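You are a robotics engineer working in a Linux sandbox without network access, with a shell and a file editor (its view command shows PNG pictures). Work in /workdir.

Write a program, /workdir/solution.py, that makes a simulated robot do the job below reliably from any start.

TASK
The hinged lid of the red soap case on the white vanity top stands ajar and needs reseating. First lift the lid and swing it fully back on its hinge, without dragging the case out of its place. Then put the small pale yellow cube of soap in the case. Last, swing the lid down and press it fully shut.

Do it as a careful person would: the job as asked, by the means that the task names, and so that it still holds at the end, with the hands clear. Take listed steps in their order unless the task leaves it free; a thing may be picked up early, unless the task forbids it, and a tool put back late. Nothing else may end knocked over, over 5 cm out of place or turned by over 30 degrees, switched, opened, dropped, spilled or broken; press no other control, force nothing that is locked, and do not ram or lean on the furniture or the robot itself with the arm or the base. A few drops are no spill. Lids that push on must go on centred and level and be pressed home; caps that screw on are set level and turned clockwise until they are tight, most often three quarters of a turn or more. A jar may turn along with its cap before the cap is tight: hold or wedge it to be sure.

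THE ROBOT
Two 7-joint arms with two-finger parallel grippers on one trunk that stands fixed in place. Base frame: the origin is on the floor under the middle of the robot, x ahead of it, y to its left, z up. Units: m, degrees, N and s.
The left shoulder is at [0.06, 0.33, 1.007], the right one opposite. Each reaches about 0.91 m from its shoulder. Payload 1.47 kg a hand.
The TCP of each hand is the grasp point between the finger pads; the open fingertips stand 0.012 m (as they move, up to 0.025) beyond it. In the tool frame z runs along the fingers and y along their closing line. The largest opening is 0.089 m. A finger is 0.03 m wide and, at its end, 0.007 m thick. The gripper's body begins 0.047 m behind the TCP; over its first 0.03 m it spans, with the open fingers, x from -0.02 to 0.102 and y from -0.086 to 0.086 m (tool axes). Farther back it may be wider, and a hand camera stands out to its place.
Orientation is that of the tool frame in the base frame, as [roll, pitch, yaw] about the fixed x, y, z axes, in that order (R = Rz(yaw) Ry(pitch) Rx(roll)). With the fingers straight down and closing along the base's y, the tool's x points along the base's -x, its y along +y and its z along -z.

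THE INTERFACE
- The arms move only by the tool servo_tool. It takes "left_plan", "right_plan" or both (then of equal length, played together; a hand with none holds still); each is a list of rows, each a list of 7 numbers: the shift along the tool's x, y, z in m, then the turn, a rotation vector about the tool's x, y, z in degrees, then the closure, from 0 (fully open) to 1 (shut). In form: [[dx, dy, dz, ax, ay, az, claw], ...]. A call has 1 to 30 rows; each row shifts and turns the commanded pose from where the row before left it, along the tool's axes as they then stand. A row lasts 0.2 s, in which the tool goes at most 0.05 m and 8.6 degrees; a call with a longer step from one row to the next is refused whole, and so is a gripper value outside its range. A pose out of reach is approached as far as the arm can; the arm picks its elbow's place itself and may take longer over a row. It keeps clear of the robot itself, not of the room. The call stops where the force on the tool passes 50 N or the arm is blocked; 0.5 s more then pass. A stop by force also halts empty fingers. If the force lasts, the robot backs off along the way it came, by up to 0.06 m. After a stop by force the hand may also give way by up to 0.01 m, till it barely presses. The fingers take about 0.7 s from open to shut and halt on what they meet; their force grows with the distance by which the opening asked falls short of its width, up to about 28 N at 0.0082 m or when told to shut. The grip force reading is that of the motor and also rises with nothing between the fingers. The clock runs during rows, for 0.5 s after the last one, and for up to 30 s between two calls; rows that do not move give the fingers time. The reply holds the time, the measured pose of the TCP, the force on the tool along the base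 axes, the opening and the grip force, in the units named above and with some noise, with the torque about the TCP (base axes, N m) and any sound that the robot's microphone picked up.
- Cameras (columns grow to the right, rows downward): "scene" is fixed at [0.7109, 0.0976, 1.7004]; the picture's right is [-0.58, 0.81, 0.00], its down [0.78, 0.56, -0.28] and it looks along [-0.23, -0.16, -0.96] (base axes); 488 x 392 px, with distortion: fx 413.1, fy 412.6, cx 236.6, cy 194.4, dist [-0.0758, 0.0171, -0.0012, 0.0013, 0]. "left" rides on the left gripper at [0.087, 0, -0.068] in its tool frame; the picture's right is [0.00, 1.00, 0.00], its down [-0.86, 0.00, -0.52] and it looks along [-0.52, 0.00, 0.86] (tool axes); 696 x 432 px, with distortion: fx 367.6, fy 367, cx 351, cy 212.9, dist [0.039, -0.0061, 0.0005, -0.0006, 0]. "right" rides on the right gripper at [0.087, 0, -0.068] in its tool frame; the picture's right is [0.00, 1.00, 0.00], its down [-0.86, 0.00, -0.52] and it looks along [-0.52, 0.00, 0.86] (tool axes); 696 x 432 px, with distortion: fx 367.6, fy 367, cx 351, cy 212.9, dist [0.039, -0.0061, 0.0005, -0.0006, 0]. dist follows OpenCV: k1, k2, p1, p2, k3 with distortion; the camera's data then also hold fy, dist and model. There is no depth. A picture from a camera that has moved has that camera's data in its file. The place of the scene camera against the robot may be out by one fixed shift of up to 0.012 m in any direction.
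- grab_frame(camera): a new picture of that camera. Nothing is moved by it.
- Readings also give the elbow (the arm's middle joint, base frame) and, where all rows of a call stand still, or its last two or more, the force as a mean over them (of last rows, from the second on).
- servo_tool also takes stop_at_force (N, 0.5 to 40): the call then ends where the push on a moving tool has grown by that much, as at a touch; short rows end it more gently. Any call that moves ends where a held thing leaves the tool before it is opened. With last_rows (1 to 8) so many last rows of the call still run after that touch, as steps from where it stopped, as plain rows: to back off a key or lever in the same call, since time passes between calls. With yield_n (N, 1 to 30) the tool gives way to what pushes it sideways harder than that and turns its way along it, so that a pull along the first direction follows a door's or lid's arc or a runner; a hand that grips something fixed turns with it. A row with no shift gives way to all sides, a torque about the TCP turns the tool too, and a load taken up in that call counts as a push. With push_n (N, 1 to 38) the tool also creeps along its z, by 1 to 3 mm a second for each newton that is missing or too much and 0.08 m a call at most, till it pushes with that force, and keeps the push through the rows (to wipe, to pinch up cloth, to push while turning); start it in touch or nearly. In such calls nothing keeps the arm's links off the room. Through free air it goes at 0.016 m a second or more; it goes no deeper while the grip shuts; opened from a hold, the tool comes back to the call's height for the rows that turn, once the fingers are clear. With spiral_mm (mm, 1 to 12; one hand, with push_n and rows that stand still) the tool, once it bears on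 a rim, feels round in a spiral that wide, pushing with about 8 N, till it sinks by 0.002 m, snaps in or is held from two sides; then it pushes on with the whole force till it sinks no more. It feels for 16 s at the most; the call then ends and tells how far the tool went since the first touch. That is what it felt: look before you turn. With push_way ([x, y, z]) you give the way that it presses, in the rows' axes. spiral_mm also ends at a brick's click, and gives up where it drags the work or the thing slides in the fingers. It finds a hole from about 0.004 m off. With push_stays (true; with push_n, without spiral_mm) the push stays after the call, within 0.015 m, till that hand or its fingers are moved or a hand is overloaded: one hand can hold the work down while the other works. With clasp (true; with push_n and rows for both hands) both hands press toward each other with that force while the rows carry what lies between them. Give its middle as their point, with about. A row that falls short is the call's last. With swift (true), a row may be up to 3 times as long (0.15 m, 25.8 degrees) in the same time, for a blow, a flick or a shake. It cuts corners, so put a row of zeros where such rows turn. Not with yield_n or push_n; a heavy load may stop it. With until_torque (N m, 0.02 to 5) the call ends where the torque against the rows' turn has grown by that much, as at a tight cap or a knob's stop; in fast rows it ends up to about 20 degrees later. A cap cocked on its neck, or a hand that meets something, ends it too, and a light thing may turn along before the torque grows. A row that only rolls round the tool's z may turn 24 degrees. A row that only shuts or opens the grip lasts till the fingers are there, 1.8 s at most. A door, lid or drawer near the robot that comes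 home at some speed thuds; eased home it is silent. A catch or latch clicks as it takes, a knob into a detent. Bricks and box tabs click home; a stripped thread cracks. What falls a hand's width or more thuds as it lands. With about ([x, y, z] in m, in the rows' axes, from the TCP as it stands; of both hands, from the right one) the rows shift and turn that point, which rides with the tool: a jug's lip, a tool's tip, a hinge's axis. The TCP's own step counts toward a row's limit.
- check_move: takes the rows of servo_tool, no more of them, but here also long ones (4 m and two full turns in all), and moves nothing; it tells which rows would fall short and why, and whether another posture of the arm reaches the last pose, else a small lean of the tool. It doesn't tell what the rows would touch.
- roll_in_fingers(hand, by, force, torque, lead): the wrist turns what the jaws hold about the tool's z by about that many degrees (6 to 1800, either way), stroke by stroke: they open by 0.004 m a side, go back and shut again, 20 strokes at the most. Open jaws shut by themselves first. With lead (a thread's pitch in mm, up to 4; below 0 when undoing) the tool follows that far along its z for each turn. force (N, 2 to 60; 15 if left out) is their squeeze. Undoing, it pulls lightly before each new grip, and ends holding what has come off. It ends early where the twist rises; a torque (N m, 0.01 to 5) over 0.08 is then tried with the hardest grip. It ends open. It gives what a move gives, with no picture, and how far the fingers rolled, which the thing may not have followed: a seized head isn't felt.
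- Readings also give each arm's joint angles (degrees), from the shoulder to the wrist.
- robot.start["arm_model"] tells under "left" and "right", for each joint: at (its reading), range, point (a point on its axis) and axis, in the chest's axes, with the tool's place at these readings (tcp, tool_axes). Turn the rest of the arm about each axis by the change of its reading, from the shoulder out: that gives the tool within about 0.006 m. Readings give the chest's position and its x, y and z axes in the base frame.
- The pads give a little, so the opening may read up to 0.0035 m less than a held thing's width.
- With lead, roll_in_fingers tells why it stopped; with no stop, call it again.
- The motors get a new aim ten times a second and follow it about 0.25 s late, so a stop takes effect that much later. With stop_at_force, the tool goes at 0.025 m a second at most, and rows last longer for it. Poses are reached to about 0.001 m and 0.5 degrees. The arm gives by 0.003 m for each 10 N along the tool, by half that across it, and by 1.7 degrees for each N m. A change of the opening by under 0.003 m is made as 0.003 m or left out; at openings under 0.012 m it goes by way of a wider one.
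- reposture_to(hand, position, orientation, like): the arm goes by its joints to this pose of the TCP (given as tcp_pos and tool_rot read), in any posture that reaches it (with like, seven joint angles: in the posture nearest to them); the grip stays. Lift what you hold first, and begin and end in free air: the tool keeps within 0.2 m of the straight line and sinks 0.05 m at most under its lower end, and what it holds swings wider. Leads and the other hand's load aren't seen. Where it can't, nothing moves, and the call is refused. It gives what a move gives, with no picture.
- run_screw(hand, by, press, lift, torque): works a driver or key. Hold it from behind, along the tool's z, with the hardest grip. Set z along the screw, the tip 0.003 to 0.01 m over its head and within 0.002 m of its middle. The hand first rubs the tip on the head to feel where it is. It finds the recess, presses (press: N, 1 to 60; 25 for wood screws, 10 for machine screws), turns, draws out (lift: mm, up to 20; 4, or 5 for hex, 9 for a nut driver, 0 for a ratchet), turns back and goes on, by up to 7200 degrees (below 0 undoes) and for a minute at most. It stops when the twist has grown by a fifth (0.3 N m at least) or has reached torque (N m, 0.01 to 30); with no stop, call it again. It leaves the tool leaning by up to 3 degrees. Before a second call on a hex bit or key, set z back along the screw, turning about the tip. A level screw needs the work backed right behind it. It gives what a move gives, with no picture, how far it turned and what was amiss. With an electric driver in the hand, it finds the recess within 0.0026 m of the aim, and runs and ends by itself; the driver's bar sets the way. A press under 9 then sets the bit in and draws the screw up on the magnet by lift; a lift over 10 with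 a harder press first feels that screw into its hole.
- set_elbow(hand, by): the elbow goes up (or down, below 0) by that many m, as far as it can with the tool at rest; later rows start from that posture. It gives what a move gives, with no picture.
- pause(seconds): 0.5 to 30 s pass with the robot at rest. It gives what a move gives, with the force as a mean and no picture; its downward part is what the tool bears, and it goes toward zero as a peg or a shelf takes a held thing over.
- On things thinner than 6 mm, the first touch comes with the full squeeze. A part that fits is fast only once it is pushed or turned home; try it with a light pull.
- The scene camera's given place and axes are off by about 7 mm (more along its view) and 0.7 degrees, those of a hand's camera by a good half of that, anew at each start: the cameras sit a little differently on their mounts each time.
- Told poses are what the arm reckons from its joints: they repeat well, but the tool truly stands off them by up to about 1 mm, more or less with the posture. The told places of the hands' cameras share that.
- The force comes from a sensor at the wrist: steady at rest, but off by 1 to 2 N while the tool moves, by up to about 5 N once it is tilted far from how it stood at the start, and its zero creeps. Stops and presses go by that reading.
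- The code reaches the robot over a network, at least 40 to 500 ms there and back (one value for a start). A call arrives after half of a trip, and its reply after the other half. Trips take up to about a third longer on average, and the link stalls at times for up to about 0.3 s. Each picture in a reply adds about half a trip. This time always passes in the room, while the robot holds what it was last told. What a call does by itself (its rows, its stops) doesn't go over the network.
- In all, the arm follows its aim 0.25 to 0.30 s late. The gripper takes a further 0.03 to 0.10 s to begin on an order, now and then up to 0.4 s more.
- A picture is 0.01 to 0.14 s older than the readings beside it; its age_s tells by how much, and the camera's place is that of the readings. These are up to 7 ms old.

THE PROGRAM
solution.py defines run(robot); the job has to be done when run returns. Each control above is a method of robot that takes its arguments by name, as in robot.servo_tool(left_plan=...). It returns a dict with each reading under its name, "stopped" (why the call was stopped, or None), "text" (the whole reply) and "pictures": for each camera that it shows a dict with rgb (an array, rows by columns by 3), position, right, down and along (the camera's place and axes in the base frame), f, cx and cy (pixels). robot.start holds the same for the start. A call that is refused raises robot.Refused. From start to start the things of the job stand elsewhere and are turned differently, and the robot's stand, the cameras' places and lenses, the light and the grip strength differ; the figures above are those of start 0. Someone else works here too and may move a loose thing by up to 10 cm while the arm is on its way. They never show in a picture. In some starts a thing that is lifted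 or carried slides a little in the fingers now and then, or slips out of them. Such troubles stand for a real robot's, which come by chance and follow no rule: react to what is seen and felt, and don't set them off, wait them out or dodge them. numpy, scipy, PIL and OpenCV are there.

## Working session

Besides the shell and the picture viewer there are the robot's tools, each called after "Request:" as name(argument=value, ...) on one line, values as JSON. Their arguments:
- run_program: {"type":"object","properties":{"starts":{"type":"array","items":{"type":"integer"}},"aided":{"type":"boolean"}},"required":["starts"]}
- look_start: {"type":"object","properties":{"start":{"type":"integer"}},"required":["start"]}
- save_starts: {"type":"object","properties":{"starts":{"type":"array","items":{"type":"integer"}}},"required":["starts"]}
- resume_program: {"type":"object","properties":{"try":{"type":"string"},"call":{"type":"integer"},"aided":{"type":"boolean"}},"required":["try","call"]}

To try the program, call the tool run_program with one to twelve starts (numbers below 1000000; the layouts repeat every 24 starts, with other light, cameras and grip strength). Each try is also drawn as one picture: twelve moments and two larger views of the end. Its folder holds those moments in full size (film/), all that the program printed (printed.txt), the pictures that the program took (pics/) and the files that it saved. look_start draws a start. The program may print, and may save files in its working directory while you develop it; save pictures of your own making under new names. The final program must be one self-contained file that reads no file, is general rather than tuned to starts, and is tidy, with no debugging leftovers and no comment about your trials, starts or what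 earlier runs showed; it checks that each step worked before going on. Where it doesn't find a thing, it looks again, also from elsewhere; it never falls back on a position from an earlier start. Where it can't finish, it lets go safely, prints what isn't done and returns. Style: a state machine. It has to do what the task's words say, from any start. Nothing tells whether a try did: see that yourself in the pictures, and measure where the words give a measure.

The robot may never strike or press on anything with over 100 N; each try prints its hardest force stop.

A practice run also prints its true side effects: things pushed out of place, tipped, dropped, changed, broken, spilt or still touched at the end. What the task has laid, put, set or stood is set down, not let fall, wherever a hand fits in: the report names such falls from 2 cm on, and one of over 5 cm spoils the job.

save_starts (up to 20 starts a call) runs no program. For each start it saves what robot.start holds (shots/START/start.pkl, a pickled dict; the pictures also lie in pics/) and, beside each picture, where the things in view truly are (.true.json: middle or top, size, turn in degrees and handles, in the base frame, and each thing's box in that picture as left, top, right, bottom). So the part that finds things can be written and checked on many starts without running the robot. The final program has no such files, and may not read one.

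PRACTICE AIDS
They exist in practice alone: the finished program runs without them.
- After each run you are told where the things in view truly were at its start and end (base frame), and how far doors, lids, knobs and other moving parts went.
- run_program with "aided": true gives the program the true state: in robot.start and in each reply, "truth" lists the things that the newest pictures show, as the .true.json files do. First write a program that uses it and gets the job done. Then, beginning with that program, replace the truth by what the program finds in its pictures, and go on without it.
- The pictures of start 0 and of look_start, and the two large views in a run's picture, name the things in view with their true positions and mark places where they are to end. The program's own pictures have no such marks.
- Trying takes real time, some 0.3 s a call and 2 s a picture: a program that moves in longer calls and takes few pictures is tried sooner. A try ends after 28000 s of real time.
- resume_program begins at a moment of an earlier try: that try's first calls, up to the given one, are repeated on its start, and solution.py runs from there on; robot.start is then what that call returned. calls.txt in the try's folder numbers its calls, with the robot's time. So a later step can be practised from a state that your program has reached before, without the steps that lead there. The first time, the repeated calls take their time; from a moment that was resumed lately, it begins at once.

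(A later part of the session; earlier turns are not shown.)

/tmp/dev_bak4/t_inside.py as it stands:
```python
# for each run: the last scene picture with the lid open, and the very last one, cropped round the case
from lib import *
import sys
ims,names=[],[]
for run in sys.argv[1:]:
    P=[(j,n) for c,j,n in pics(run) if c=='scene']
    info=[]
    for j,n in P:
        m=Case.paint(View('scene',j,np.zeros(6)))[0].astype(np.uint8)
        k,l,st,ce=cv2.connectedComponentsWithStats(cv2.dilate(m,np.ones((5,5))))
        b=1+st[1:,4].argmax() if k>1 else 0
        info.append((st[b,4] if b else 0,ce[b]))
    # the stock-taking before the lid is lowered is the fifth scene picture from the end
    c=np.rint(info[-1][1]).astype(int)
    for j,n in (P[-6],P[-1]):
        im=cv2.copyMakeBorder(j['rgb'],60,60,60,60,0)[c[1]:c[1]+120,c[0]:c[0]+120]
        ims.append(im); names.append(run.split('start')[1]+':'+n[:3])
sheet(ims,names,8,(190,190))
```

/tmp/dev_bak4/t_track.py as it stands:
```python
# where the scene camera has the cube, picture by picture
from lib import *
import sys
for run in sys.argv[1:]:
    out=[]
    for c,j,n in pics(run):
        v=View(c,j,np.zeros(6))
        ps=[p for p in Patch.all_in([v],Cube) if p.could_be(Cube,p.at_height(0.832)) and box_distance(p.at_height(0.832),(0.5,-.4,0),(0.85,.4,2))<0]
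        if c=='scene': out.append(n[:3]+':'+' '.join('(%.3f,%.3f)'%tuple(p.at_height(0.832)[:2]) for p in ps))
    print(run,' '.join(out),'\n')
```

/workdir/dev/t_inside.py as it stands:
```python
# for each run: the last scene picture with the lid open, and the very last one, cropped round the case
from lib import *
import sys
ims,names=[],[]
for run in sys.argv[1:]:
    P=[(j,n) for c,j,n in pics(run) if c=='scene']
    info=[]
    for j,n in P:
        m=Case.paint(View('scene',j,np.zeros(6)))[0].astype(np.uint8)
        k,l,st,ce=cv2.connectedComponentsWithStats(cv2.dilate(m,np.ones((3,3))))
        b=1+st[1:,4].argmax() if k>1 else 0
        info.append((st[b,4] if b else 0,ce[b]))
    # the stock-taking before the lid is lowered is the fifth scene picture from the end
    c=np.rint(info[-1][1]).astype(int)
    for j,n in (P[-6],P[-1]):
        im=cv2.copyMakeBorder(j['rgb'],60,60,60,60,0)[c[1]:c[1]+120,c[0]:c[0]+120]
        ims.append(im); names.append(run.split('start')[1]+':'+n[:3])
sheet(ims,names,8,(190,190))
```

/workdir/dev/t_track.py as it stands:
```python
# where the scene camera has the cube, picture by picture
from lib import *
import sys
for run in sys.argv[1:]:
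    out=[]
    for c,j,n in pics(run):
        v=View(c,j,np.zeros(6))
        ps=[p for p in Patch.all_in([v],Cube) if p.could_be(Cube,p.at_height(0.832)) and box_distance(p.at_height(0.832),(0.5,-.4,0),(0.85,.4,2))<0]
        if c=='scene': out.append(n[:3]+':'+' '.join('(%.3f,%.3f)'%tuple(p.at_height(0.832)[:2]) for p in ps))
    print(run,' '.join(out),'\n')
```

```bash
cd /workdir/dev; python t_inside.py $(cd ../runs; ls -d 045_*); python t_track.py 045_start156 045_start163 045_start164 045_start166 045_start168; sed -n 1,75p ../runs/045_start163/calls.txt | cut -c1-170
```

```text
045_start156 000:(0.680,0.238) (0.775,-0.017) 015:(0.680,0.237) (0.775,-0.017) 059:(0.680,0.237) (0.775,-0.018) 071:(0.679,0.238) (0.774,-0.018) 107:(0.680,0.238) (0.775,-0.017) 118:(0.679,0.236) (0.775,-0.018) 144:(0.680,0.237) (0.705,-0.017) 182:(0.680,0.237) (0.706,-0.016) 203:(0.680,0.237) 229:(0.680,0.238) 239:(0.680,0.237) 249:(0.682,0.239) 281:(0.680,0.238) 289:(0.680,0.237) 313:(0.680,0.238) 

045_start163 000:(0.691,0.338) (0.528,-0.070) 013:(0.691,0.337) (0.528,-0.069) 057:(0.691,0.337) (0.527,-0.070) 075:(0.691,0.337) (0.528,-0.069) 115:(0.691,0.337) (0.527,-0.070) 126:(0.527,-0.070) 160:(0.691,0.337) (0.528,-0.069) 171:(0.691,0.337) (0.528,-0.069) 197:(0.691,0.337) (0.556,-0.159) 234:(0.691,0.337) (0.555,-0.159) 262:(0.691,0.337) (0.543,-0.057) 298:(0.691,0.337) (0.542,-0.057) 321:(0.691,0.337) (0.543,-0.055) 357:(0.691,0.337) (0.543,-0.055) 379:(0.700,0.339) 404:(0.691,0.337) (0.674,0.251) 414:(0.691,0.337) (0.674,0.250) 424:(0.691,0.339) 455:(0.691,0.337) 463: 488:(0.691,0.337) 

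045_start164 000:(0.537,0.165) 013:(0.537,0.165) 056:(0.537,0.165) 091:(0.626,0.235) 130:(0.626,0.235) 141:(0.626,0.235) 175:(0.626,0.235) 186:(0.626,0.235) 207: 233:(0.549,0.070) 243:(0.549,0.070) 253:(0.551,0.074) 285: 293: 318: 

045_start166 000:(0.689,0.258) (0.657,0.155) 013:(0.691,0.257) (0.657,0.155) 057:(0.692,0.259) (0.657,0.155) 069:(0.688,0.258) 106:(0.692,0.259) (0.657,0.155) 117:(0.692,0.259) (0.657,0.155) 144:(0.691,0.257) (0.702,0.212) 182:(0.691,0.257) (0.702,0.212) 203:(0.690,0.258) 229:(0.692,0.260) (0.619,-0.056) 239:(0.691,0.258) (0.619,-0.056) 249:(0.690,0.262) (0.620,-0.054) 281:(0.690,0.259) 289:(0.690,0.258) 313:(0.691,0.258) 

045_start168 000:(0.611,-0.098) (0.687,0.364) 014:(0.611,-0.098) (0.687,0.366) 058:(0.611,-0.098) (0.686,0.365) 070:(0.685,0.367) 106:(0.611,-0.098) (0.687,0.366) 117:(0.611,-0.098) (0.687,0.365) 143:(0.601,-0.007) 181:(0.601,-0.007) (0.687,0.365) 205:(0.687,0.365) 232:(0.706,0.070) (0.687,0.365) 242:(0.706,0.070) (0.687,0.365) 252:(0.708,0.074) 284:(0.687,0.365) 292: 317:(0.687,0.365) 

1 0.6 s check_move
2 7.2 s servo_tool
3 10.6 s servo_tool
4 11.7 s reposture_to
5 12.2 s check_move
6 18.9 s servo_tool
7 21.1 s servo_tool
8 22.4 s reposture_to
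9 22.6 s grab_frame
10 22.8 s grab_frame
11 22.9 s grab_frame
12 23.5 s check_move
13 29.3 s servo_tool
14 29.4 s grab_frame
15 29.8 s check_move
16 34.2 s servo_tool
17 34.4 s grab_frame
18 34.8 s check_move
19 39.2 s servo_tool
20 39.4 s grab_frame
21 39.8 s check_move
22 44.1 s servo_tool
23 45.3 s reposture_to
24 45.8 s check_move
25 51.3 s servo_tool
26 51.4 s grab_frame
27 51.8 s check_move
28 56.2 s servo_tool
29 56.3 s grab_frame
30 56.7 s check_move
31 61.1 s servo_tool
32 61.2 s grab_frame
33 61.8 s check_move
34 67.4 s servo_tool
35 68.7 s reposture_to
36 78.3 s check_move
37 78.4 s check_move
38 78.8 s check_move
39 78.9 s check_move
40 79.5 s check_move
41 86.9 s servo_tool
42 88.8 s servo_tool
43 88.8 s grab_frame
44 89.0 s grab_frame
45 89.2 s grab_frame
46 91.7 s servo_tool
47 93.5 s servo_tool
48 95.5 s servo_tool
49 96.1 s check_move
50 102.3 s servo_tool
51 103.2 s reposture_to
52 103.4 s check_move
53 104.6 s servo_tool
54 105.6 s reposture_to
55 105.9 s check_move
56 107.2 s servo_tool
57 108.0 s reposture_to
58 108.1 s grab_frame
59 108.3 s grab_frame
60 108.5 s grab_frame
61 109.1 s check_move
62 114.9 s servo_tool
63 115.0 s grab_frame
64 115.4 s check_move
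65 119.9 s servo_tool
66 120.0 s grab_frame
67 120.4 s check_move
68 124.8 s servo_tool
69 124.9 s grab_frame
70 125.3 s check_move
71 129.6 s servo_tool
72 130.8 s reposture_to
73 131.2 s check_move
74 137.3 s servo_tool
75 137.4 s grab_frame
```

View /workdir/view/sheet.png

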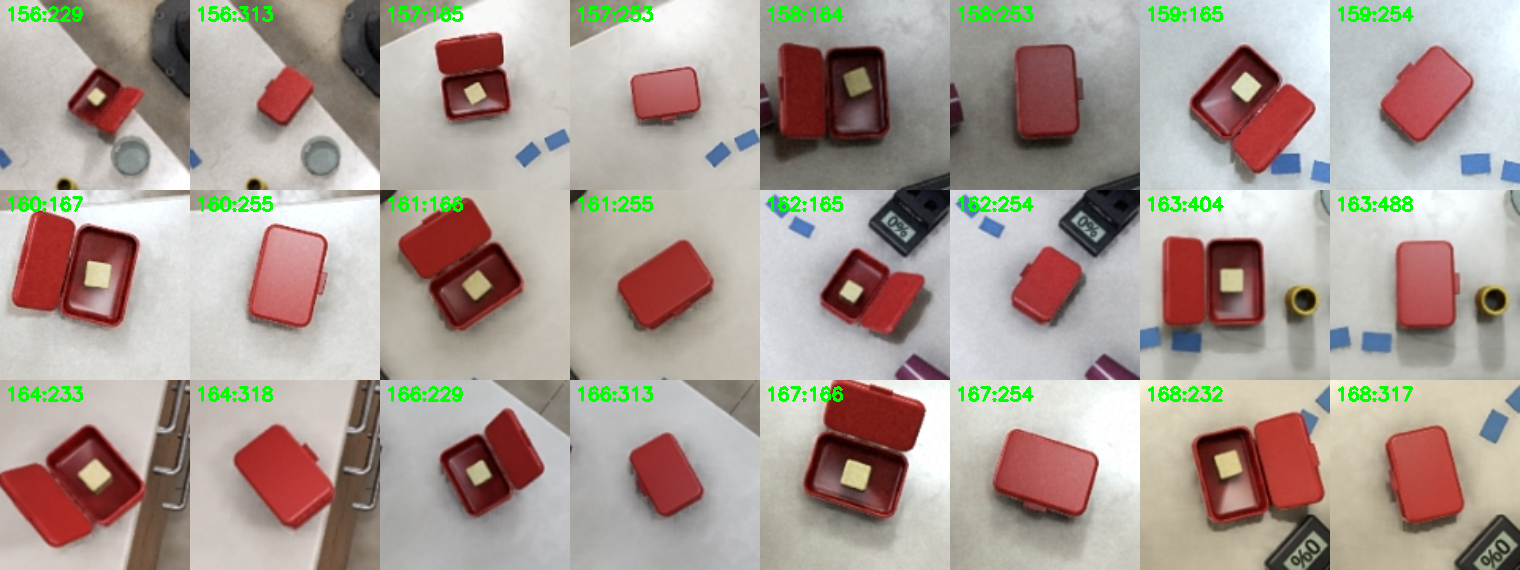

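View /workdir/runs/045_start163/film.png

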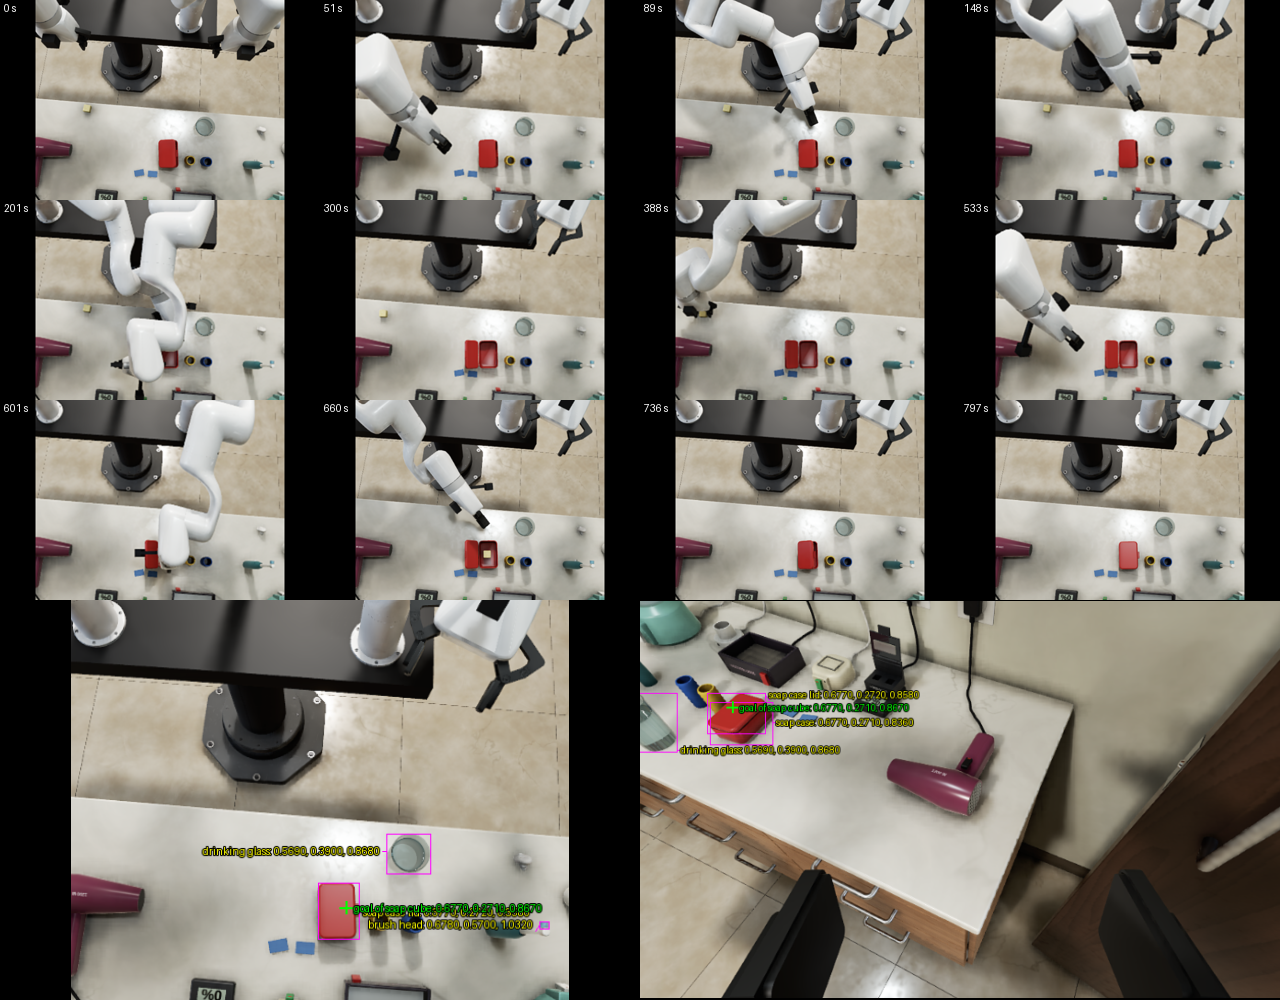

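```bash
cd /workdir; cat dev/p1_base.py
```

```text
"""Swing the lid of the red soap case fully back, put the cube of soap in the case, and press the lid shut.

A state machine, Job, takes the steps in their order and looks after each of them whether it has worked. The case and
the cube are found by fitting their shapes to their outlines in pictures from several sides; all else on the vanity is
kept as a map of the room that it takes up. The case stands loose, so one hand pins it down by its rim while the other
pushes the lid round. After a setback the hands back out the way they came, and everything is looked for anew.

Units are m, degrees and N. Places are in the base frame unless said otherwise, and a pose is a place and a frame.
"""

from collections import Counter, namedtuple
from contextlib import contextmanager
from copy import copy
from enum import Enum
from itertools import combinations, product

import cv2
import numpy as np
from scipy import ndimage
from scipy.spatial.distance import cdist
from scipy.spatial.transform import Rotation

UP = np.array([0.0, 0.0, 1.0])
SIDES = ("left", "right")

# The arms.
WRIST_BACK, WRIST_OFFSET = 0.247, 0.076  # the wrist lies so far behind the TCP and beside the tool's axis
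ARM_FOLDED, ARM_STRETCH = 0.24, 0.632  # the least and the most from shoulder to wrist
ROLL_LIMIT = 145.0  # how far the hand's camera may turn from pointing away from the shoulder
FOREARM_RADIUS = 0.07
EASY_POSTURE = [0, -45, 0, 135, 0, 45, 0]

# The hands and the cameras.
FULL_OPENING, FINGER_HALF_WIDTH, TIP_THICKNESS, TIP_TAPER = 0.089, 0.0155, 0.006, 0.3
FINGER_BALLS = 48  # so many of the balls that cover a hand cover its fingertips
CAMERA_PLACE, CAMERA_AIM = np.array([0.087, 0.0, -0.068]), np.array([-0.52, 0.0, 0.854])
MOUNT_PLAY = {"left": (0.003, 0.006), "right": (0.003, 0.006), "scene": (0.010, 0.012)}  # in m and radians

# The case and the soap.
CASE_HALF_DEPTH, CASE_HALF_LENGTH, CASE_HEIGHT = 0.034, 0.050, 0.032
CASE_CORNER, CASE_WALL, CASE_FLOOR = 0.012, 0.003, 0.004
LID_LENGTH, LID_THICKNESS, LID_STOP = 0.068, 0.010, 130.0
CUBE_WIDTH, CUBE_HEIGHT = 0.027, 0.024

# Looking: where things may stand, how far a fit may move each part of a pose, and the tilts and rolls to look from.
WORK_SPACE = ((0.3, -0.7, 0.6), (1.0, 0.7, 1.1))
CASE_LEEWAY = (0.05, 0.05, 0.05, 60, 40)
CASE_DRIFT = (0.01, 0.01, 0.0003, 10, 30)
CUBE_LEEWAY = (0.02, 0.02, 0.0005, 45)
SURVEY_VIEWS = ((10, -75), (25, 0), (10, 75))
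CHECK_VIEWS = ((15, 65),)
SOAP_VIEWS = ((15, 60), (15, -60))

# Handling.
BRISK, GENTLE, CREEP = 0.04, 0.012, 0.001  # the length of a row in the open, near things, and feeling for a touch
HOVER = 0.07  # a hand takes its last look from so far back
LANDING = 0.007  # the holding hand starts to feel for the rim from so far above it
LIFT = 0.008  # the cube is lifted by so much before it is drawn away
CLUTTER_SLACK = 0.010  # the map draws things too large; where there is no other way, a hand may cut into it so far
GRIP_OPENINGS, HOLD_OPENING, RELEASE_OPENING = (0.047, 0.038), 0.014, 0.034
HOLD_FORCE, HOLD_LEAN = 12.0, 10.0  # the push on the rim leans inward, so that it cannot tip the case
PRESS_FORCES = (10.0, 17.0, 26.0, 38.0)

# Judging: the angles that count as fully back, as ready to be pressed, and as shut without and with a click.
LID_OPEN, LID_LOWERED, LID_SHUT, LID_CLICKED = 127.0, 38.0, 1.5, 2.5
MOST_SETBACKS, MOST_VISITS = 5, 8


class Setback(Exception):
    """A step did not work, and may be tried again after a new look."""


# ------------------------------------------------------------------ geometry

def unit(v):
    return v / np.maximum(np.linalg.norm(v, axis=-1, keepdims=True), 1e-9)


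def wrap(degrees):
    return (degrees + 180.0) % 360.0 - 180.0


def turn(axes, degrees):
    return Rotation.from_euler(axes, degrees, degrees=True).as_matrix()


def tool_frame(heading, tilt, roll=0.0):
    """Fingers leaning from straight down toward a heading; at roll 0 the camera rides on top."""
    return turn("ZYZ", np.stack(np.broadcast_arrays(heading, 180.0 - tilt, 180.0 + roll), -1))


def grid(*axes):
    """Every combination of the values, as one flat array for each axis."""
    return [values.ravel() for values in np.meshgrid(*axes, indexing="ij")]


def ranked(options):
    """Of pairs of a cost and an option, the options from the cheapest on."""
    return [option for _, option in sorted(options, key=lambda pair: pair[0])]


def line(a, b, step):
    """Evenly spaced points from a (left out) to b."""
    count = max(1, int(np.ceil(np.linalg.norm(b - a) / step)))
    return a + np.outer(np.arange(1, count + 1) / count, b - a)


def box_corners(low, high):
    return np.array(list(product(*zip(low, high))))


def box_distance(points, low, high):
    """Distance from a box, below 0 inside it."""
    beyond = np.maximum(np.subtract(low, points), np.subtract(points, high))
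    return np.linalg.norm(np.maximum(beyond, 0), axis=-1) + np.minimum(beyond.max(-1), 0)


# ------------------------------------------------------------------ the arms

def tip_depth(opening):
    """How far the fingertips stand beyond the TCP; they swing on links."""
    return np.sqrt(0.055 ** 2 - (opening / 2 - 0.009) ** 2) - 0.030


def hand_balls(opening):
    """Balls (x, y, z, radius) that cover a hand, in its tool frame: fingertips, knuckles, body, camera and flange."""
    tip, pad, balls = tip_depth(opening), opening / 2, []
    for y, z, radius in ((0.003, 0.003, 0.003), (0.003, 0.014, 0.003), (0.009, 0.0145, 0.003),
                         (0.006, 0.024, 0.006), (0.006, 0.032, 0.006), (0.007, 0.041, 0.007)):
        reach = FINGER_HALF_WIDTH - radius
        for x in np.linspace(-reach, reach, 5 if radius < 0.005 else 3):
            balls += [(x, s * (pad + y), tip - z, radius) for s in (-1, 1)]
    for s in (-1, 1):
        balls += [(0, s * (pad + y), tip - z, 0.013) for y, z in ((0.012, 0.052), (0.026, 0.064), (0.040, 0.071))]
        balls += [(x, s * 0.045, -0.056, 0.010) for x in (-0.016, 0.016)]
    for z, y, radius in ((-0.072, 0.028, 0.029), (-0.100, 0.024, 0.034), (-0.130, 0.016, 0.039)):
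        balls += [(0, s * y, z, radius) for s in (-1, 0, 1)]
    balls += [(0.094, 0, -0.084, 0.022), (0.070, 0, -0.103, 0.010), (0.053, 0, -0.115, 0.010),
              (-0.043, 0, -0.102, 0.027), (0, 0, -0.168, 0.050), (0, 0, -0.210, 0.048), (0, 0, -0.250, 0.048)]
    return np.array(balls)


class Arm:
    """One arm: where it is, what it reaches and the room that it takes up.

    `place`, `frame`, `force` and `opening` are measured; `aim` and `grip` are the pose and opening it was told.
    """

    def __init__(self, side, start):
        self.side = side
        self.shoulder = np.add(start["chest position"], start["arm_model"][side]["point"][0])
        self.read(start)
        self.resync()
        self.grip, self.idle_force = self.opening, self.force

    def read(self, reply):
        self.place = np.array(reply[self.side + "_tcp_pos"])
        self.frame = turn("xyz", reply[self.side + "_tool_rot"])
        self.force = np.array(reply[self.side + "_ft_force"])
        self.opening = reply[self.side + "_opening"]

    def resync(self):
        """Take the measured pose as the commanded one."""
        self.aim = (self.place, self.frame)

    @property
    def loaded(self):
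        """Whether something keeps the fingers from closing as far as they are told to."""
        return 0 < self.grip < self.opening - 0.004 and self.opening < 0.04

    def heading(self, place):
        away = place - self.shoulder
        return np.degrees(np.arctan2(away[..., 1], away[..., 0]))

    def wrist(self, places, frames):
        """The wrist's centre, and the way from the tool's axis to it."""
        axis = frames[..., 2]
        centre = places - WRIST_BACK * axis
        inward = self.shoulder - centre
        inward = unit(inward - np.sum(inward * axis, -1, keepdims=True) * axis)
        return centre + WRIST_OFFSET * inward, inward

    def spare_reach(self, places, frames):
        """How much further the arm could stretch or fold; below 0 where the pose is not to be had."""
        wrist, inward = self.wrist(places, frames)
        length = np.linalg.norm(wrist - self.shoulder, axis=-1)
        spare = np.minimum(ARM_STRETCH - length, length - ARM_FOLDED)
        rolled = -np.sum(inward * frames[..., 0], -1) < np.cos(np.radians(ROLL_LIMIT))
        return np.where(rolled, -1.0, spare)

    def within_reach(self, place, frame):
        """The place, drawn in toward the shoulder as far as need be."""
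        inward = unit((self.shoulder - place) * [1, 1, 0])
        for _ in range(4):
            lack = np.linalg.norm(self.wrist(place, frame)[0] - self.shoulder) - ARM_STRETCH
            place = place + inward * max(lack, 0.0)
        return place

    def balls(self, places, frames, opening):
        """Centres and radii of the balls that cover the hand and the forearm."""
        hand, wrist = hand_balls(opening), self.wrist(places, frames)[0][..., None, :]
        forearm = wrist + unit(self.shoulder - wrist) * np.array([0.0, 0.08, 0.16])[:, None]
        centres = places[..., None, :] + hand[:, :3] @ np.swapaxes(frames, -1, -2)
        return np.concatenate([centres, forearm], -2), np.r_[hand[:, 3], [FOREARM_RADIUS] * 3]

    def lean_and_twist(self, place, frame):
        """A frame as a lean from straight down, and the heading of the camera, counted round the far side."""
        axis = np.cross(-UP, frame[:, 2])
        lean = unit(axis) * np.arccos(np.clip(-frame[2, 2], -1, 1))
        camera = Rotation.from_rotvec(-lean).apply(frame[:, 0])
        heading = self.heading(place)
        return lean, heading + wrap(np.degrees(np.arctan2(camera[1], camera[0])) - heading)

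    def route(self, start, goal, height, detour, haste):
        """Poses that rise to a height, cross over and sink to the goal, the camera turning round the far side.

        A detour bends the crossing toward the shoulder; with haste the hand turns early, else late.
        """
        (lean0, twist0), (lean1, twist1) = self.lean_and_twist(*start), self.lean_and_twist(*goal)
        tops = [np.r_[p[:2], max(p[2], height)] for p in (start[0], goal[0])]
        home = unit((self.shoulder * [1, 1.5, 1] - (tops[0] + tops[1]) / 2) * [1, 1, 0])
        swing = abs(twist1 - twist0) + np.degrees(np.linalg.norm(lean1 - lean0))
        count = 1 + int(max((np.linalg.norm(tops[1] - tops[0]) + 2 * abs(detour)) / 0.028, swing / 7))
        poses = [(p, start[1]) for p in line(start[0], tops[0], 0.03)]
        for t in np.arange(1, count + 1) / count:
            s = t + haste * t * (1 - t)
            frame = Rotation.from_rotvec(lean0 + s * (lean1 - lean0)).as_matrix()
            place = tops[0] + t * (tops[1] - tops[0]) + home * detour * np.sin(np.pi * t)
            poses.append((place, frame @ tool_frame(twist0 + s * (twist1 - twist0), 0)))
        poses += [(p, goal[1]) for p in line(tops[1], goal[0], 0.03)]
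        return [(self.within_reach(p, frame), frame) for p, frame in poses[:-1]] + [goal]

    def rows(self, poses, step, turn_step=8.0):
        """Rows of servo_tool through the poses, each with the pose that it ends at."""
        place, frame = self.aim
        claw, rows = float(np.clip(1 - self.grip / FULL_OPENING, 0, 1)), []
        for next_place, next_frame in poses:
            shift, swing = next_place - place, Rotation.from_matrix(frame.T @ next_frame).as_rotvec(degrees=True)
            count = int(np.ceil(max(1, np.linalg.norm(shift) / step, np.linalg.norm(swing) / turn_step)))
            shift, swing = shift / count, swing / count
            for _ in range(count):
                row = [float(v) for v in (*(frame.T @ shift), *swing, claw)]
                place, frame = place + shift, frame @ Rotation.from_rotvec(swing, degrees=True).as_matrix()
                rows.append((row, (place, frame)))
        return rows

    def viewpoint(self, target, tilt, roll, floor):
        """A pose that shows the target with all of the hand above a height, leaning on till it is in reach."""
        hand = hand_balls(FULL_OPENING)
        for lean in np.arange(tilt, 86, 5):
            frame = tool_frame(self.heading(target), lean, roll * np.sign(self.shoulder[1]))
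            sight = unit(frame @ (CAMERA_AIM + [0.08, 0, 0]))
            lowest = np.min((hand[:, :3] - CAMERA_PLACE) @ frame[2] - hand[:, 3])
            camera = target + sight * (floor - lowest - target[2]) / min(sight[2], -0.4)
            place = camera - frame @ CAMERA_PLACE
            if self.spare_reach(place, frame) > 0.01:
                break
        return self.within_reach(place, frame), frame

    def rest(self):
        """A pose back from the vanity, from which the camera overlooks it."""
        return self.shoulder * [1, 1.1, 1] + [0.35, 0.0, 0.23], tool_frame(-25 * np.sign(self.shoulder[1]), 65)
```

```bash
cd /workdir; cat dev/p5_plan.py
```

```text
# ------------------------------------------------------------------ planning

class Action(namedtuple("Action", "cost arm frame places opening", defaults=[0.0])):
    """One hand's part in a step: it keeps its frame, and goes through the places."""

    def poses(self, places):
        return [(place, self.frame) for place in places]

    def moved(self, before, after):
        """The same action for a thing that stands a little differently."""
        return self._replace(places=after.world(before.local(self.places)))

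    def is_like(self, other):
        return self.arm is other.arm and np.abs(self.frame - other.frame).max() < 0.2


def strain(margin, ample):
    """0 while a margin is ample, rising to 1 as it runs out, and endless once it is gone."""
    return np.where(margin < 0, np.inf, np.maximum(1 - margin / ample, 0) ** 2)


def cheapest(cost, count, alike=1):
    """The indices of the lowest finite costs, taking only one of each run of `alike` choices."""
    best = cost.reshape(-1, alike).argmin(1) + np.arange(0, len(cost), alike)
    best = best[np.argsort(cost[best])[:count]]
    return best[np.isfinite(cost[best])]


def way_in(places, frames):
    """Three places on the way to each of these: down from above, and then along the fingers."""
    back = -HOVER * frames[..., 2]
    return np.stack([places + back + 0.04 * UP, places + back, places + back / 2], -2)


def tip_toward(frames, direction, opening=0.0):
    """From the TCP to the part of the fingertips' end that stands out furthest in a direction."""
    leads = np.sum(frames[..., :2] * np.asarray(direction)[..., None], -2)
    local = np.clip(leads * 10, -1, 1) * [FINGER_HALF_WIDTH, TIP_THICKNESS]
    return np.sum(frames[..., :2] * local[..., None, :], -1) + tip_depth(opening) * frames[..., 2]


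class Planner:
    """Finds ways for the hands that are in reach and keep clear of everything else.

    For each kind of action it lays out a grid of choices, and charges each for the margins that it uses up.
    """

    def __init__(self, arms, case, clutter):
        self.arms, self.case, self.clutter = arms, case, clutter

    def other(self, arm):
        return next(each for each in self.arms if each is not arm)

    def reach_cost(self, arm, places, frames):
        """For places by (choice, pose): how close they come to the end of the arm's reach."""
        return strain(arm.spare_reach(places, frames[:, None]).min(1), 0.04)

    def room_cost(self, centres, radii, *things):
        """For balls by (choice, pose, ball): how close they come to the clutter, the top and other things."""
        room = (self.clutter.distance(centres) - radii).min((1, 2))
        cost = np.where(room >= 0, 2 * strain(room, 0.025), 5 + 8 * strain(room + CLUTTER_SLACK, CLUTTER_SLACK))
        cost += strain((centres[..., 2] - radii - self.clutter.top)[..., FINGER_BALLS:].min((1, 2)) - 0.005, 0.015)
        for thing in things:
            cost += strain((thing.distance(centres) - radii).min((1, 2)) - 0.001, 0.010)
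        return cost

    # Through free air

    def clearance(self, arm, poses):
        """For each pose, the room between the arm with its load and all else: clutter, top, other arm and case."""
        places, frames = (np.array(part) for part in zip(*poses))
        centres, radii = arm.balls(places, frames, arm.opening if arm.loaded else arm.grip)
        if arm.loaded:
            centres = np.concatenate([centres, (places + 0.02 * frames[..., 2])[:, None]], 1)
            radii = np.r_[radii, 0.018]
        other = self.other(arm)
        others, other_radii = other.balls(other.place, other.frame, other.opening)
        room = [self.clutter.distance(centres), centres[..., 2] - self.clutter.top,
                (cdist(centres.reshape(-1, 3), others) - other_radii).min(1).reshape(centres.shape[:2])]
        if self.case:
            room.append(self.case.distance(centres))
        return (np.min(room, 0) - radii).min(1)

    def routes(self, arm, start, goal):
        """Routes between two poses that keep clear of all else, the best first; a load goes low and over the top."""
        high, found = max(start[0][2], goal[0][2]), []
        least = min(0.012, self.clearance(arm, [start, goal]).min() - 0.004)
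        heights = (0.0, *(high + np.array([0, 0.03, 0.06, 0.11, 0.18])))
        for height, detour, haste in product(heights, (0.0, 0.07, -0.07, 0.16), (-1, 0, 1)):
            poses = arm.route(start, goal, height, detour, haste)
            places, room = np.array([place for place, _ in poses]), self.clearance(arm, poses)
            if room.min() > least:
                cost = np.sum(np.maximum(1 - room / 0.04, 0) ** 2) + 0.1 * len(poses) + 3 * abs(detour)
                if arm.loaded:
                    cost += 20 * places[:, 2].max() + 100 * max(self.clutter.front + 0.03 - places[:, 0].min(), 0)
                found.append((cost + 0.05 * abs(haste), poses))
        return ranked(found)

    # The lid

    def rest_on_rim(self, frames, flat, spots):
        """Where the TCP is when the shut fingertips rest on the rim at the spots, and how far they overlap it.

        Fingers that lie `flat` bear on their underside, others on its edge alone.
        """
        case = self.case
        width, length = grid(np.linspace(-0.015, 0.015, 13), np.linspace(0, 1, 5))
        length = np.outer(np.where(flat, 0.014, 0.0), length)
        under = -np.sign(frames[:, 2, 1:2]) * (TIP_THICKNESS + TIP_TAPER * length)
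        soles = np.stack(np.broadcast_arrays(width, under, tip_depth(0.0) - length), -1) @ np.swapaxes(frames, 1, 2)
        places = spots - soles.mean(1)
        soles = case.local(places[:, None] + soles)
        beyond = case.beyond_rim(soles)
        lowest = np.where(np.abs(beyond + CASE_WALL / 2) < 0.002, soles[..., 2], CASE_HEIGHT).min(1)
        return places + np.outer(CASE_HEIGHT - lowest, UP), np.minimum(-0.001 - beyond.min(1), beyond.max(1) + 0.002)

    def snag_cost(self, spots, angle):
        """For spots on the rim: how well clutter that the lid meets at that angle could turn the case about them."""
        out, along = grid(np.linspace(0.02, LID_LENGTH, 5), np.linspace(-CASE_HALF_LENGTH, CASE_HALF_LENGTH, 11))
        depth = -self.clutter.distance(self.case.on_lid(np.c_[out, along, np.full(len(out), LID_THICKNESS)], angle))
        lever = np.abs(spots[:, 1] - along[depth.argmax()])
        return np.clip(depth.max() / CLUTTER_SLACK, 0, 1) ** 2 * lever / CASE_HALF_LENGTH

    def holds(self, arm, angles):
        """Ways to pin the case down by its rim, clear of the lid as that goes through the angles.

        Places: three on the way in, one just above the rim, and the one on it.
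        """
        case = self.case
        rim = np.array([(0.0325, 0.024), (0.0325, 0.036), (0.0295, 0.0455), (0.020, 0.0485), (0.010, 0.0485)])
        slides = (-0.010, -0.007, -0.003, 0.003, 0.007, 0.010)
        heading, tilt, roll, pitch = grid(np.arange(0, 360, 15), (12, 25, 37, 48, 57, 65), (-90, 90), (-15, 0, 15))
        frames = tool_frame(heading, tilt, roll) @ turn("y", pitch)
        near_reach = np.flatnonzero(arm.spare_reach(case.middle, frames) > -0.07)
        choice, side, spot, slide = grid(near_reach, (-1, 1), range(len(rim)), slides)
        frames, tilt, pitch = frames[choice], tilt[choice], pitch[choice]
        spots = np.c_[rim[spot, 0], rim[spot, 1] * side, np.full(len(spot), CASE_HEIGHT)]
        touch, overlap = self.rest_on_rim(frames, tilt > 50, case.world(spots) + slide[:, None] * frames[..., 0])
        above = touch + LANDING * (UP + np.tan(np.radians(HOLD_LEAN)) * case.outward(spots))
        places = np.concatenate([way_in(above, frames), above[:, None], touch[:, None]], 1)

        from_edge = case.world(spots)[:, 0] - min(self.clutter.front, case.foot[0] - 0.015)
        cost = 2 * strain(overlap - 0.0025, 0.005) + self.reach_cost(arm, places[:, 2:], frames)
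        cost += 2 * strain(from_edge - 0.003, 0.025) + self.snag_cost(spots, angles[-1])
        cost += (tilt / 130) ** 2 + (pitch / 35) ** 2
        from_lid = np.where(np.isfinite(cost), 1.0, -1.0)
        meetings = ((slice(2, 4), [min(angles)]), (slice(0, 4), [max(angles)]), (slice(4, 5), angles[1:-1:2]))
        for stages, lids in meetings:
            able = from_lid > 0.001
            centres, radii = arm.balls(places[able, stages], frames[able, None], 0.0)
            for angle in lids:
                from_lid[able] = np.minimum(from_lid[able], (case.lid_distance(centres, angle) - radii).min((1, 2)))
        cost += 2 * strain(from_lid - 0.001, 0.006)
        able = np.isfinite(cost)
        cost[able] += self.room_cost(*arm.balls(places[able], frames[able, None], 0.0))
        return [Action(cost[k], arm, frames[k], places[k]) for k in cheapest(cost, 200, len(rim) * len(slides))]

    def swings(self, arm, angles, opening):
        """Ways to push the lid through the angles: with the side of the shut fingers, or the pad of an open one.

        Places: four on the way in, one for each angle, and four on the way out.
        """
        case, way = self.case, np.sign(angles[-1] - angles[0])
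        gaps = (0.007, 0.012)
        pitch, lean, roll, along, gap = grid(np.arange(-20, 51, 10) if way > 0 else np.arange(-35, 36, 10),
                                             np.arange(-45, 46, 15), (-90, 90) if opening else (0, 180),
                                             (-0.033, 0.0, 0.033), gaps)
        upright = tool_frame(case.heading + 180, pitch)
        down, push = upright[..., 2], way * upright[..., 0]
        frames = upright @ turn("XZ", np.c_[lean, roll])
        nose = tip_toward(frames, push + down, opening) - push * (TIP_THICKNESS + opening / 2 if opening else 0.0)
        edge = np.array([LID_LENGTH, 0, LID_THICKNESS if way < 0 else 0]) + np.outer(along, (0, 1, 0))
        path = []
        for angle in angles:
            outward = case.lid_axes(angle)[:, 0]
            facing = np.minimum(push @ outward, 0)[:, None]
            overlap = (0.012 + 0.009 * facing ** 2) * np.where(facing < 0, down, -outward)
            path.append(case.on_lid(edge, angle) + overlap - nose)
        before = path[0] - push * gap[:, None]
        after = path[-1] - 0.014 * way * case.lid_axes(angles[-1])[:, 2]
        places = np.concatenate([way_in(before, frames), np.stack([before, *path, after], 1),
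                                 way_in(after, frames)[:, ::-1]], 1)

        leverage = np.sqrt(1 - np.minimum(push @ case.lid_axes(angles[0])[:, 0], 0) ** 2)
        cost = 2 * strain(leverage - 0.2, 0.45) + self.reach_cost(arm, places[:, 2:-2], frames) + (lean / 110) ** 2
        able = np.isfinite(cost)
        centres, radii = arm.balls(places[able], frames[able, None], opening)
        lids = [angles[0]] * 4 + list(angles) + [angles[-1]] * 4
        from_lid = np.stack([case.lid_distance(centres[:, k], angle) for k, angle in enumerate(lids)], 1) - radii
        pushing = np.sum((centres[:, 4, :FINGER_BALLS] - (path[0] + nose)[able, None]) * push[able, None], -1) < 0.01
        from_lid[:, 4:-4, :FINGER_BALLS] += np.where(pushing, np.inf, 0.0)[:, None]
        cost[able] += strain(from_lid.min((1, 2)) - 0.003, 0.007) + self.room_cost(centres, radii)
        cost[able] += strain((case.wall_distance(centres) - radii).min((1, 2)) - 0.002, 0.006)
        return [Action(cost[k], arm, frames[k], places[k], opening) for k in cheapest(cost, 50, len(gaps))]

    def with_swings(self, holds, angles):
        """Pairs of one of an arm's holds and a swing of the other arm that leave each other room, with their costs.

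        Room round a forearm counts for half, since the arm picks its elbow's place itself.
        """
        if not holds:
            return []
        holder, swinger, pairs = holds[0].arm, self.other(holds[0].arm), []
        held, radii = holder.balls(np.array([h.places[-1] for h in holds]), np.array([h.frame for h in holds]), 0.0)
        some = np.r_[0:FINGER_BALLS:5, FINGER_BALLS:len(radii)]
        held, radii = held[:, some].reshape(-1, 3), radii[some]
        trust = np.where(np.maximum.outer(radii, radii) < FOREARM_RADIUS, 1.0, 0.5)
        for swing in self.swings(swinger, angles, 0.0) + self.swings(swinger, angles, FULL_OPENING):
            swept = swinger.balls(swing.places[1::2], swing.frame, swing.opening)[0][:, some]
            gaps = cdist(held, swept.reshape(-1, 3)).reshape(len(holds), len(radii), -1, len(radii)).min(2)
            gaps = (trust * (gaps - np.add.outer(radii, radii))).min((1, 2))
            cost = swing.cost + np.array([h.cost for h in holds]) + 2 * strain(gaps - 0.005, 0.035)
            pairs += [(cost[k], (holds[k], swing)) for k in cheapest(cost, 3)]
        return pairs

    def hold_and_swing(self, angles):
        """Such pairs with either arm holding."""
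        return [pair for arm in self.arms for pair in self.with_swings(self.holds(arm, angles), angles)]

    def presses(self):
        """Ways to ease the lid down with the shut fingertips on its top, near the front.

        Places: three on the way in, and then along the lid's arc to just short of its catch.
        """
        case, found = self.case, []
        heading, tilt, roll = grid(np.arange(0, 360, 15), (0, 10, 20, 30, 40), (-90, 0, 90, 180))
        frames, path = tool_frame(heading, tilt, roll), []
        angles, lowest = np.linspace(case.lid + 14, 7, 6), tip_toward(frames, -UP)
        for angle in angles:
            normal = case.lid_axes(angle)[:, 2]
            stands_out = (tip_toward(frames, -normal) - lowest) @ normal
            path.append(case.on_lid((0.056, 0, LID_THICKNESS), angle) - lowest - stands_out[:, None] * normal)
        places = np.concatenate([way_in(path[0], frames), np.stack(path, 1)], 1)

        lids = [case.lid] * 3 + list(np.minimum(angles, case.lid))
        overhang = np.where(tilt == 0, np.abs(frames[..., 0] @ case.axes[:, 0]), 0)
        for arm in self.arms:
            centres, radii = arm.balls(places, frames[:, None], 0.0)
            from_lid = np.min([case.lid_distance(centres[:, k], angle) for k, angle in enumerate(lids)], 0) - radii
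            cost = self.reach_cost(arm, places[:, 2:], frames) + self.room_cost(centres, radii) + (tilt / 60) ** 2
            cost += strain(from_lid[:, FINGER_BALLS:].min(1) - 0.002, 0.015) + 0.3 * overhang
            found += [Action(cost[k], arm, frames[k], places[k]) for k in cheapest(cost, 10)]
        return found

    # The soap

    def picks(self, arm, cube, opening):
        """Ways to take the cube by two of its sides; fingers that come askew turn it square as they close.

        Places: four on the way in, and two with the fingers coming down round it.
        """
        side, askew, tilt = grid(np.arange(0, 360, 90), (-15, 0, 15), np.arange(-45, 46, 7.5))
        frames = tool_frame(cube.heading + side + askew, tilt)
        tips = cube.foot + np.outer(0.005 + FINGER_HALF_WIDTH * np.abs(frames[:, 2, 0]), UP)
        grasp = tips + frames[..., 2] * (np.array([0.012, 0.012, 0.0]) - tip_depth(CUBE_WIDTH))
        near = grasp - 0.035 * frames[..., 2]
        places = np.concatenate([way_in(near, frames), np.stack([near, (near + grasp) / 2, grasp], 1)], 1)

        play = (opening - CUBE_WIDTH * np.abs(frames[..., 1] @ cube.axes).sum(1)) / 2
        cost = self.reach_cost(arm, places[:, 2:], frames) + (tilt / 70) ** 2 + (askew / 15) ** 2
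        cost += 2 * strain(play - 0.002, 0.008)
        in_and_out = np.concatenate([places, places + LIFT * UP], 1)
        cost += self.room_cost(*arm.balls(in_and_out, frames[:, None], opening), self.case)
        return [Action(cost[k], arm, frames[k], places[k], opening) for k in cheapest(cost, 30)]

    def lowerings(self, pick, cube, turns, feet, cost, alike=1):
        """Ways to lower the picked cube, turned so, onto those feet, each of which comes with a cost.

        Places: three straight above the last, at which the cube is borne.
        """
        arm, frames = pick.arm, turns @ pick.frame
        places = (feet - turns @ (cube.foot - pick.places[-1]))[:, None] + np.outer((0.047, 0.022, 0.008, 0.0), UP)
        cost = cost + self.reach_cost(arm, places, frames)
        able = np.isfinite(cost)
        cost[able] += self.room_cost(*arm.balls(places[able], frames[able, None], RELEASE_OPENING), self.case)
        return [Action(cost[k], arm, frames[k], places[k], HOLD_OPENING) for k in cheapest(cost, 20, alike)]

    def puts_inside(self, pick, cube):
        """Ways to set the picked cube down in the case, each with the hand turned differently."""
        spots = np.linspace(-1, 1, 5)
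        swivel, tip, front, along = grid(np.arange(0, 360, 15), (-15, 0, 15), 0.011 * spots, 0.022 * spots)
        turns = turn("z", swivel) @ Rotation.from_rotvec(np.outer(tip, pick.frame[:, 1]), degrees=True).as_matrix()
        feet = self.case.world(np.c_[front, along, CASE_FLOOR + CUBE_WIDTH / 2 * np.sin(np.radians(np.abs(tip)))])
        held = Cube([0, 0, 0, np.degrees(np.arctan2(pick.frame[1, 1], pick.frame[0, 1]))])
        corners = feet[:, None] + held.parts()[0] @ np.swapaxes(turns, 1, 2)
        inside = -CASE_WALL - self.case.beyond_rim(self.case.local(corners)).max(1)
        cost = strain(inside - 0.002, 0.008) + (tip / 20) ** 2
        return self.lowerings(pick, cube, turns, feet, cost, len(spots) ** 2)

    def puts_aside(self, pick, cube):
        """Ways to set the picked cube down on the top again, close by and well clear of the open lid."""
        x, y, swivel = grid(np.linspace(-0.15, 0.15, 16), np.linspace(-0.15, 0.15, 16), (-30, 0, 30))
        feet = cube.foot + np.c_[x, y, 0 * x]
        cost = strain(self.case.lid_distance(feet + 0.07 * UP, LID_STOP) - 0.055, 0.045)
        cost += strain(self.clutter.bare_round(feet) - 0.02, 0.04) + 4 * np.hypot(x, y) + (swivel / 90) ** 2
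        return self.lowerings(pick, cube, turn("z", swivel), feet, cost)

    def pick_and_put(self, cube, aside=False):
        """Pairs of a pick and a put, each with its cost."""
        pairs, puts = [], self.puts_aside if aside else self.puts_inside
        picks = [pick for arm, opening in product(self.arms, GRIP_OPENINGS) for pick in self.picks(arm, cube, opening)]
        for pick in sorted(picks, key=lambda pick: pick.cost):
            if len(pairs) >= 8 and pick.cost > min(cost for cost, _ in pairs):
                break
            pairs += [(pick.cost + put.cost, (pick, put)) for put in puts(pick, cube)[:1]]
        return pairs
```

```bash
cd /workdir; cat dev/p4_room.py
```

```text
class Clutter:
    """The room that other things take up on a top: all that no picture shows to be free.

    Once settled, `room` holds each cell's distance from it, `ground` each spot's distance from the end of the bare top,
    and `front` the x of the vanity's front edge.
    """

    CELL, TALLEST = 0.006, 0.24

    def __init__(self, top):
        self.top, self.origin = top, np.array([0.36, -0.66, top])
        shape = np.ceil(np.array([0.66, 1.32, self.TALLEST]) / self.CELL).astype(int)
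        self.cells = (self.origin + self.CELL * np.moveaxis(np.indices(shape), 0, -1)).astype(np.float32)
        self.free = np.zeros(shape, bool)
        self.looks, self.bare = np.zeros(shape[:2]), np.zeros(shape[:2])
        self.room, self.ground, self.front = np.zeros(shape), np.zeros(shape[:2]), self.origin[0]

    def add(self, view, things):
        """Clear what the view sees through on the way to the bare top or to one of the things."""
        bare = view.bare_top(self.top)
        self.looks += view.sample(view.rgb.max(2) > 0.2 * view.white.max(), self.cells[:, :, 0])
        self.bare += view.sample(bare, self.cells[:, :, 0])
        sight = np.where(bare, np.inf, 0.0)
        for thing in things:
            shown = ndimage.binary_dilation(thing.paint(view)[0] & view.silhouette(thing), iterations=5)
            sight[shown & ~bare] = view.depth(thing.middle)
        unknown = ~self.free
        depth = view.depth(self.cells[unknown])
        self.free[unknown] = (depth > 0.02) & (depth < view.sample(sight, self.cells[unknown]))

    def settle(self, things):
        """Keep what stands on the vanity, other than the things, and measure the room round it."""
        bare = ndimage.binary_opening((self.bare > 0.6 * self.looks) & (self.bare > 1), iterations=2)
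        labels, _ = ndimage.label(bare)
        widest = labels == 1 + np.bincount(labels.ravel(), minlength=2)[1:].argmax()
        front = np.percentile([row.argmax() for row in widest.T if row.any()] or [0], 25)
        taken = ~self.free
        taken[:int(front)] = False
        self.front = self.origin[0] + self.CELL * front
        for thing in things:
            taken[taken] = ~thing.covers(self.cells[taken])
        taken &= ndimage.binary_dilation(taken[:, :, 1], iterations=3)[..., None]
        for level in range(1, taken.shape[2]):
            support = ndimage.binary_opening(taken[:, :, level - 1], np.ones((2, 2)))
            taken[:, :, level] &= ndimage.binary_dilation(support)
        depth = ndimage.distance_transform_edt(taken, self.CELL) - self.CELL
        self.room = np.where(taken, -depth, ndimage.distance_transform_edt(~taken, self.CELL))
        self.ground = ndimage.distance_transform_edt(widest, self.CELL)

    def distance(self, points):
        """How far points are from the clutter, below 0 inside it."""
        index = (points - self.origin) / self.CELL
        inside = np.clip(index, 0, np.array(self.room.shape) - 1)
        room = ndimage.map_coordinates(self.room, np.moveaxis(inside, -1, 0), order=1)
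        off_map = self.CELL * np.linalg.norm(index - inside, axis=-1)
        return np.where(off_map > 0, np.hypot(np.maximum(room, 0), off_map), room)

    def bare_round(self, points):
        """How far the top is seen to be bare all round the points."""
        return ndimage.map_coordinates(self.ground, ((points - self.origin) / self.CELL).T[:2], order=1)
```

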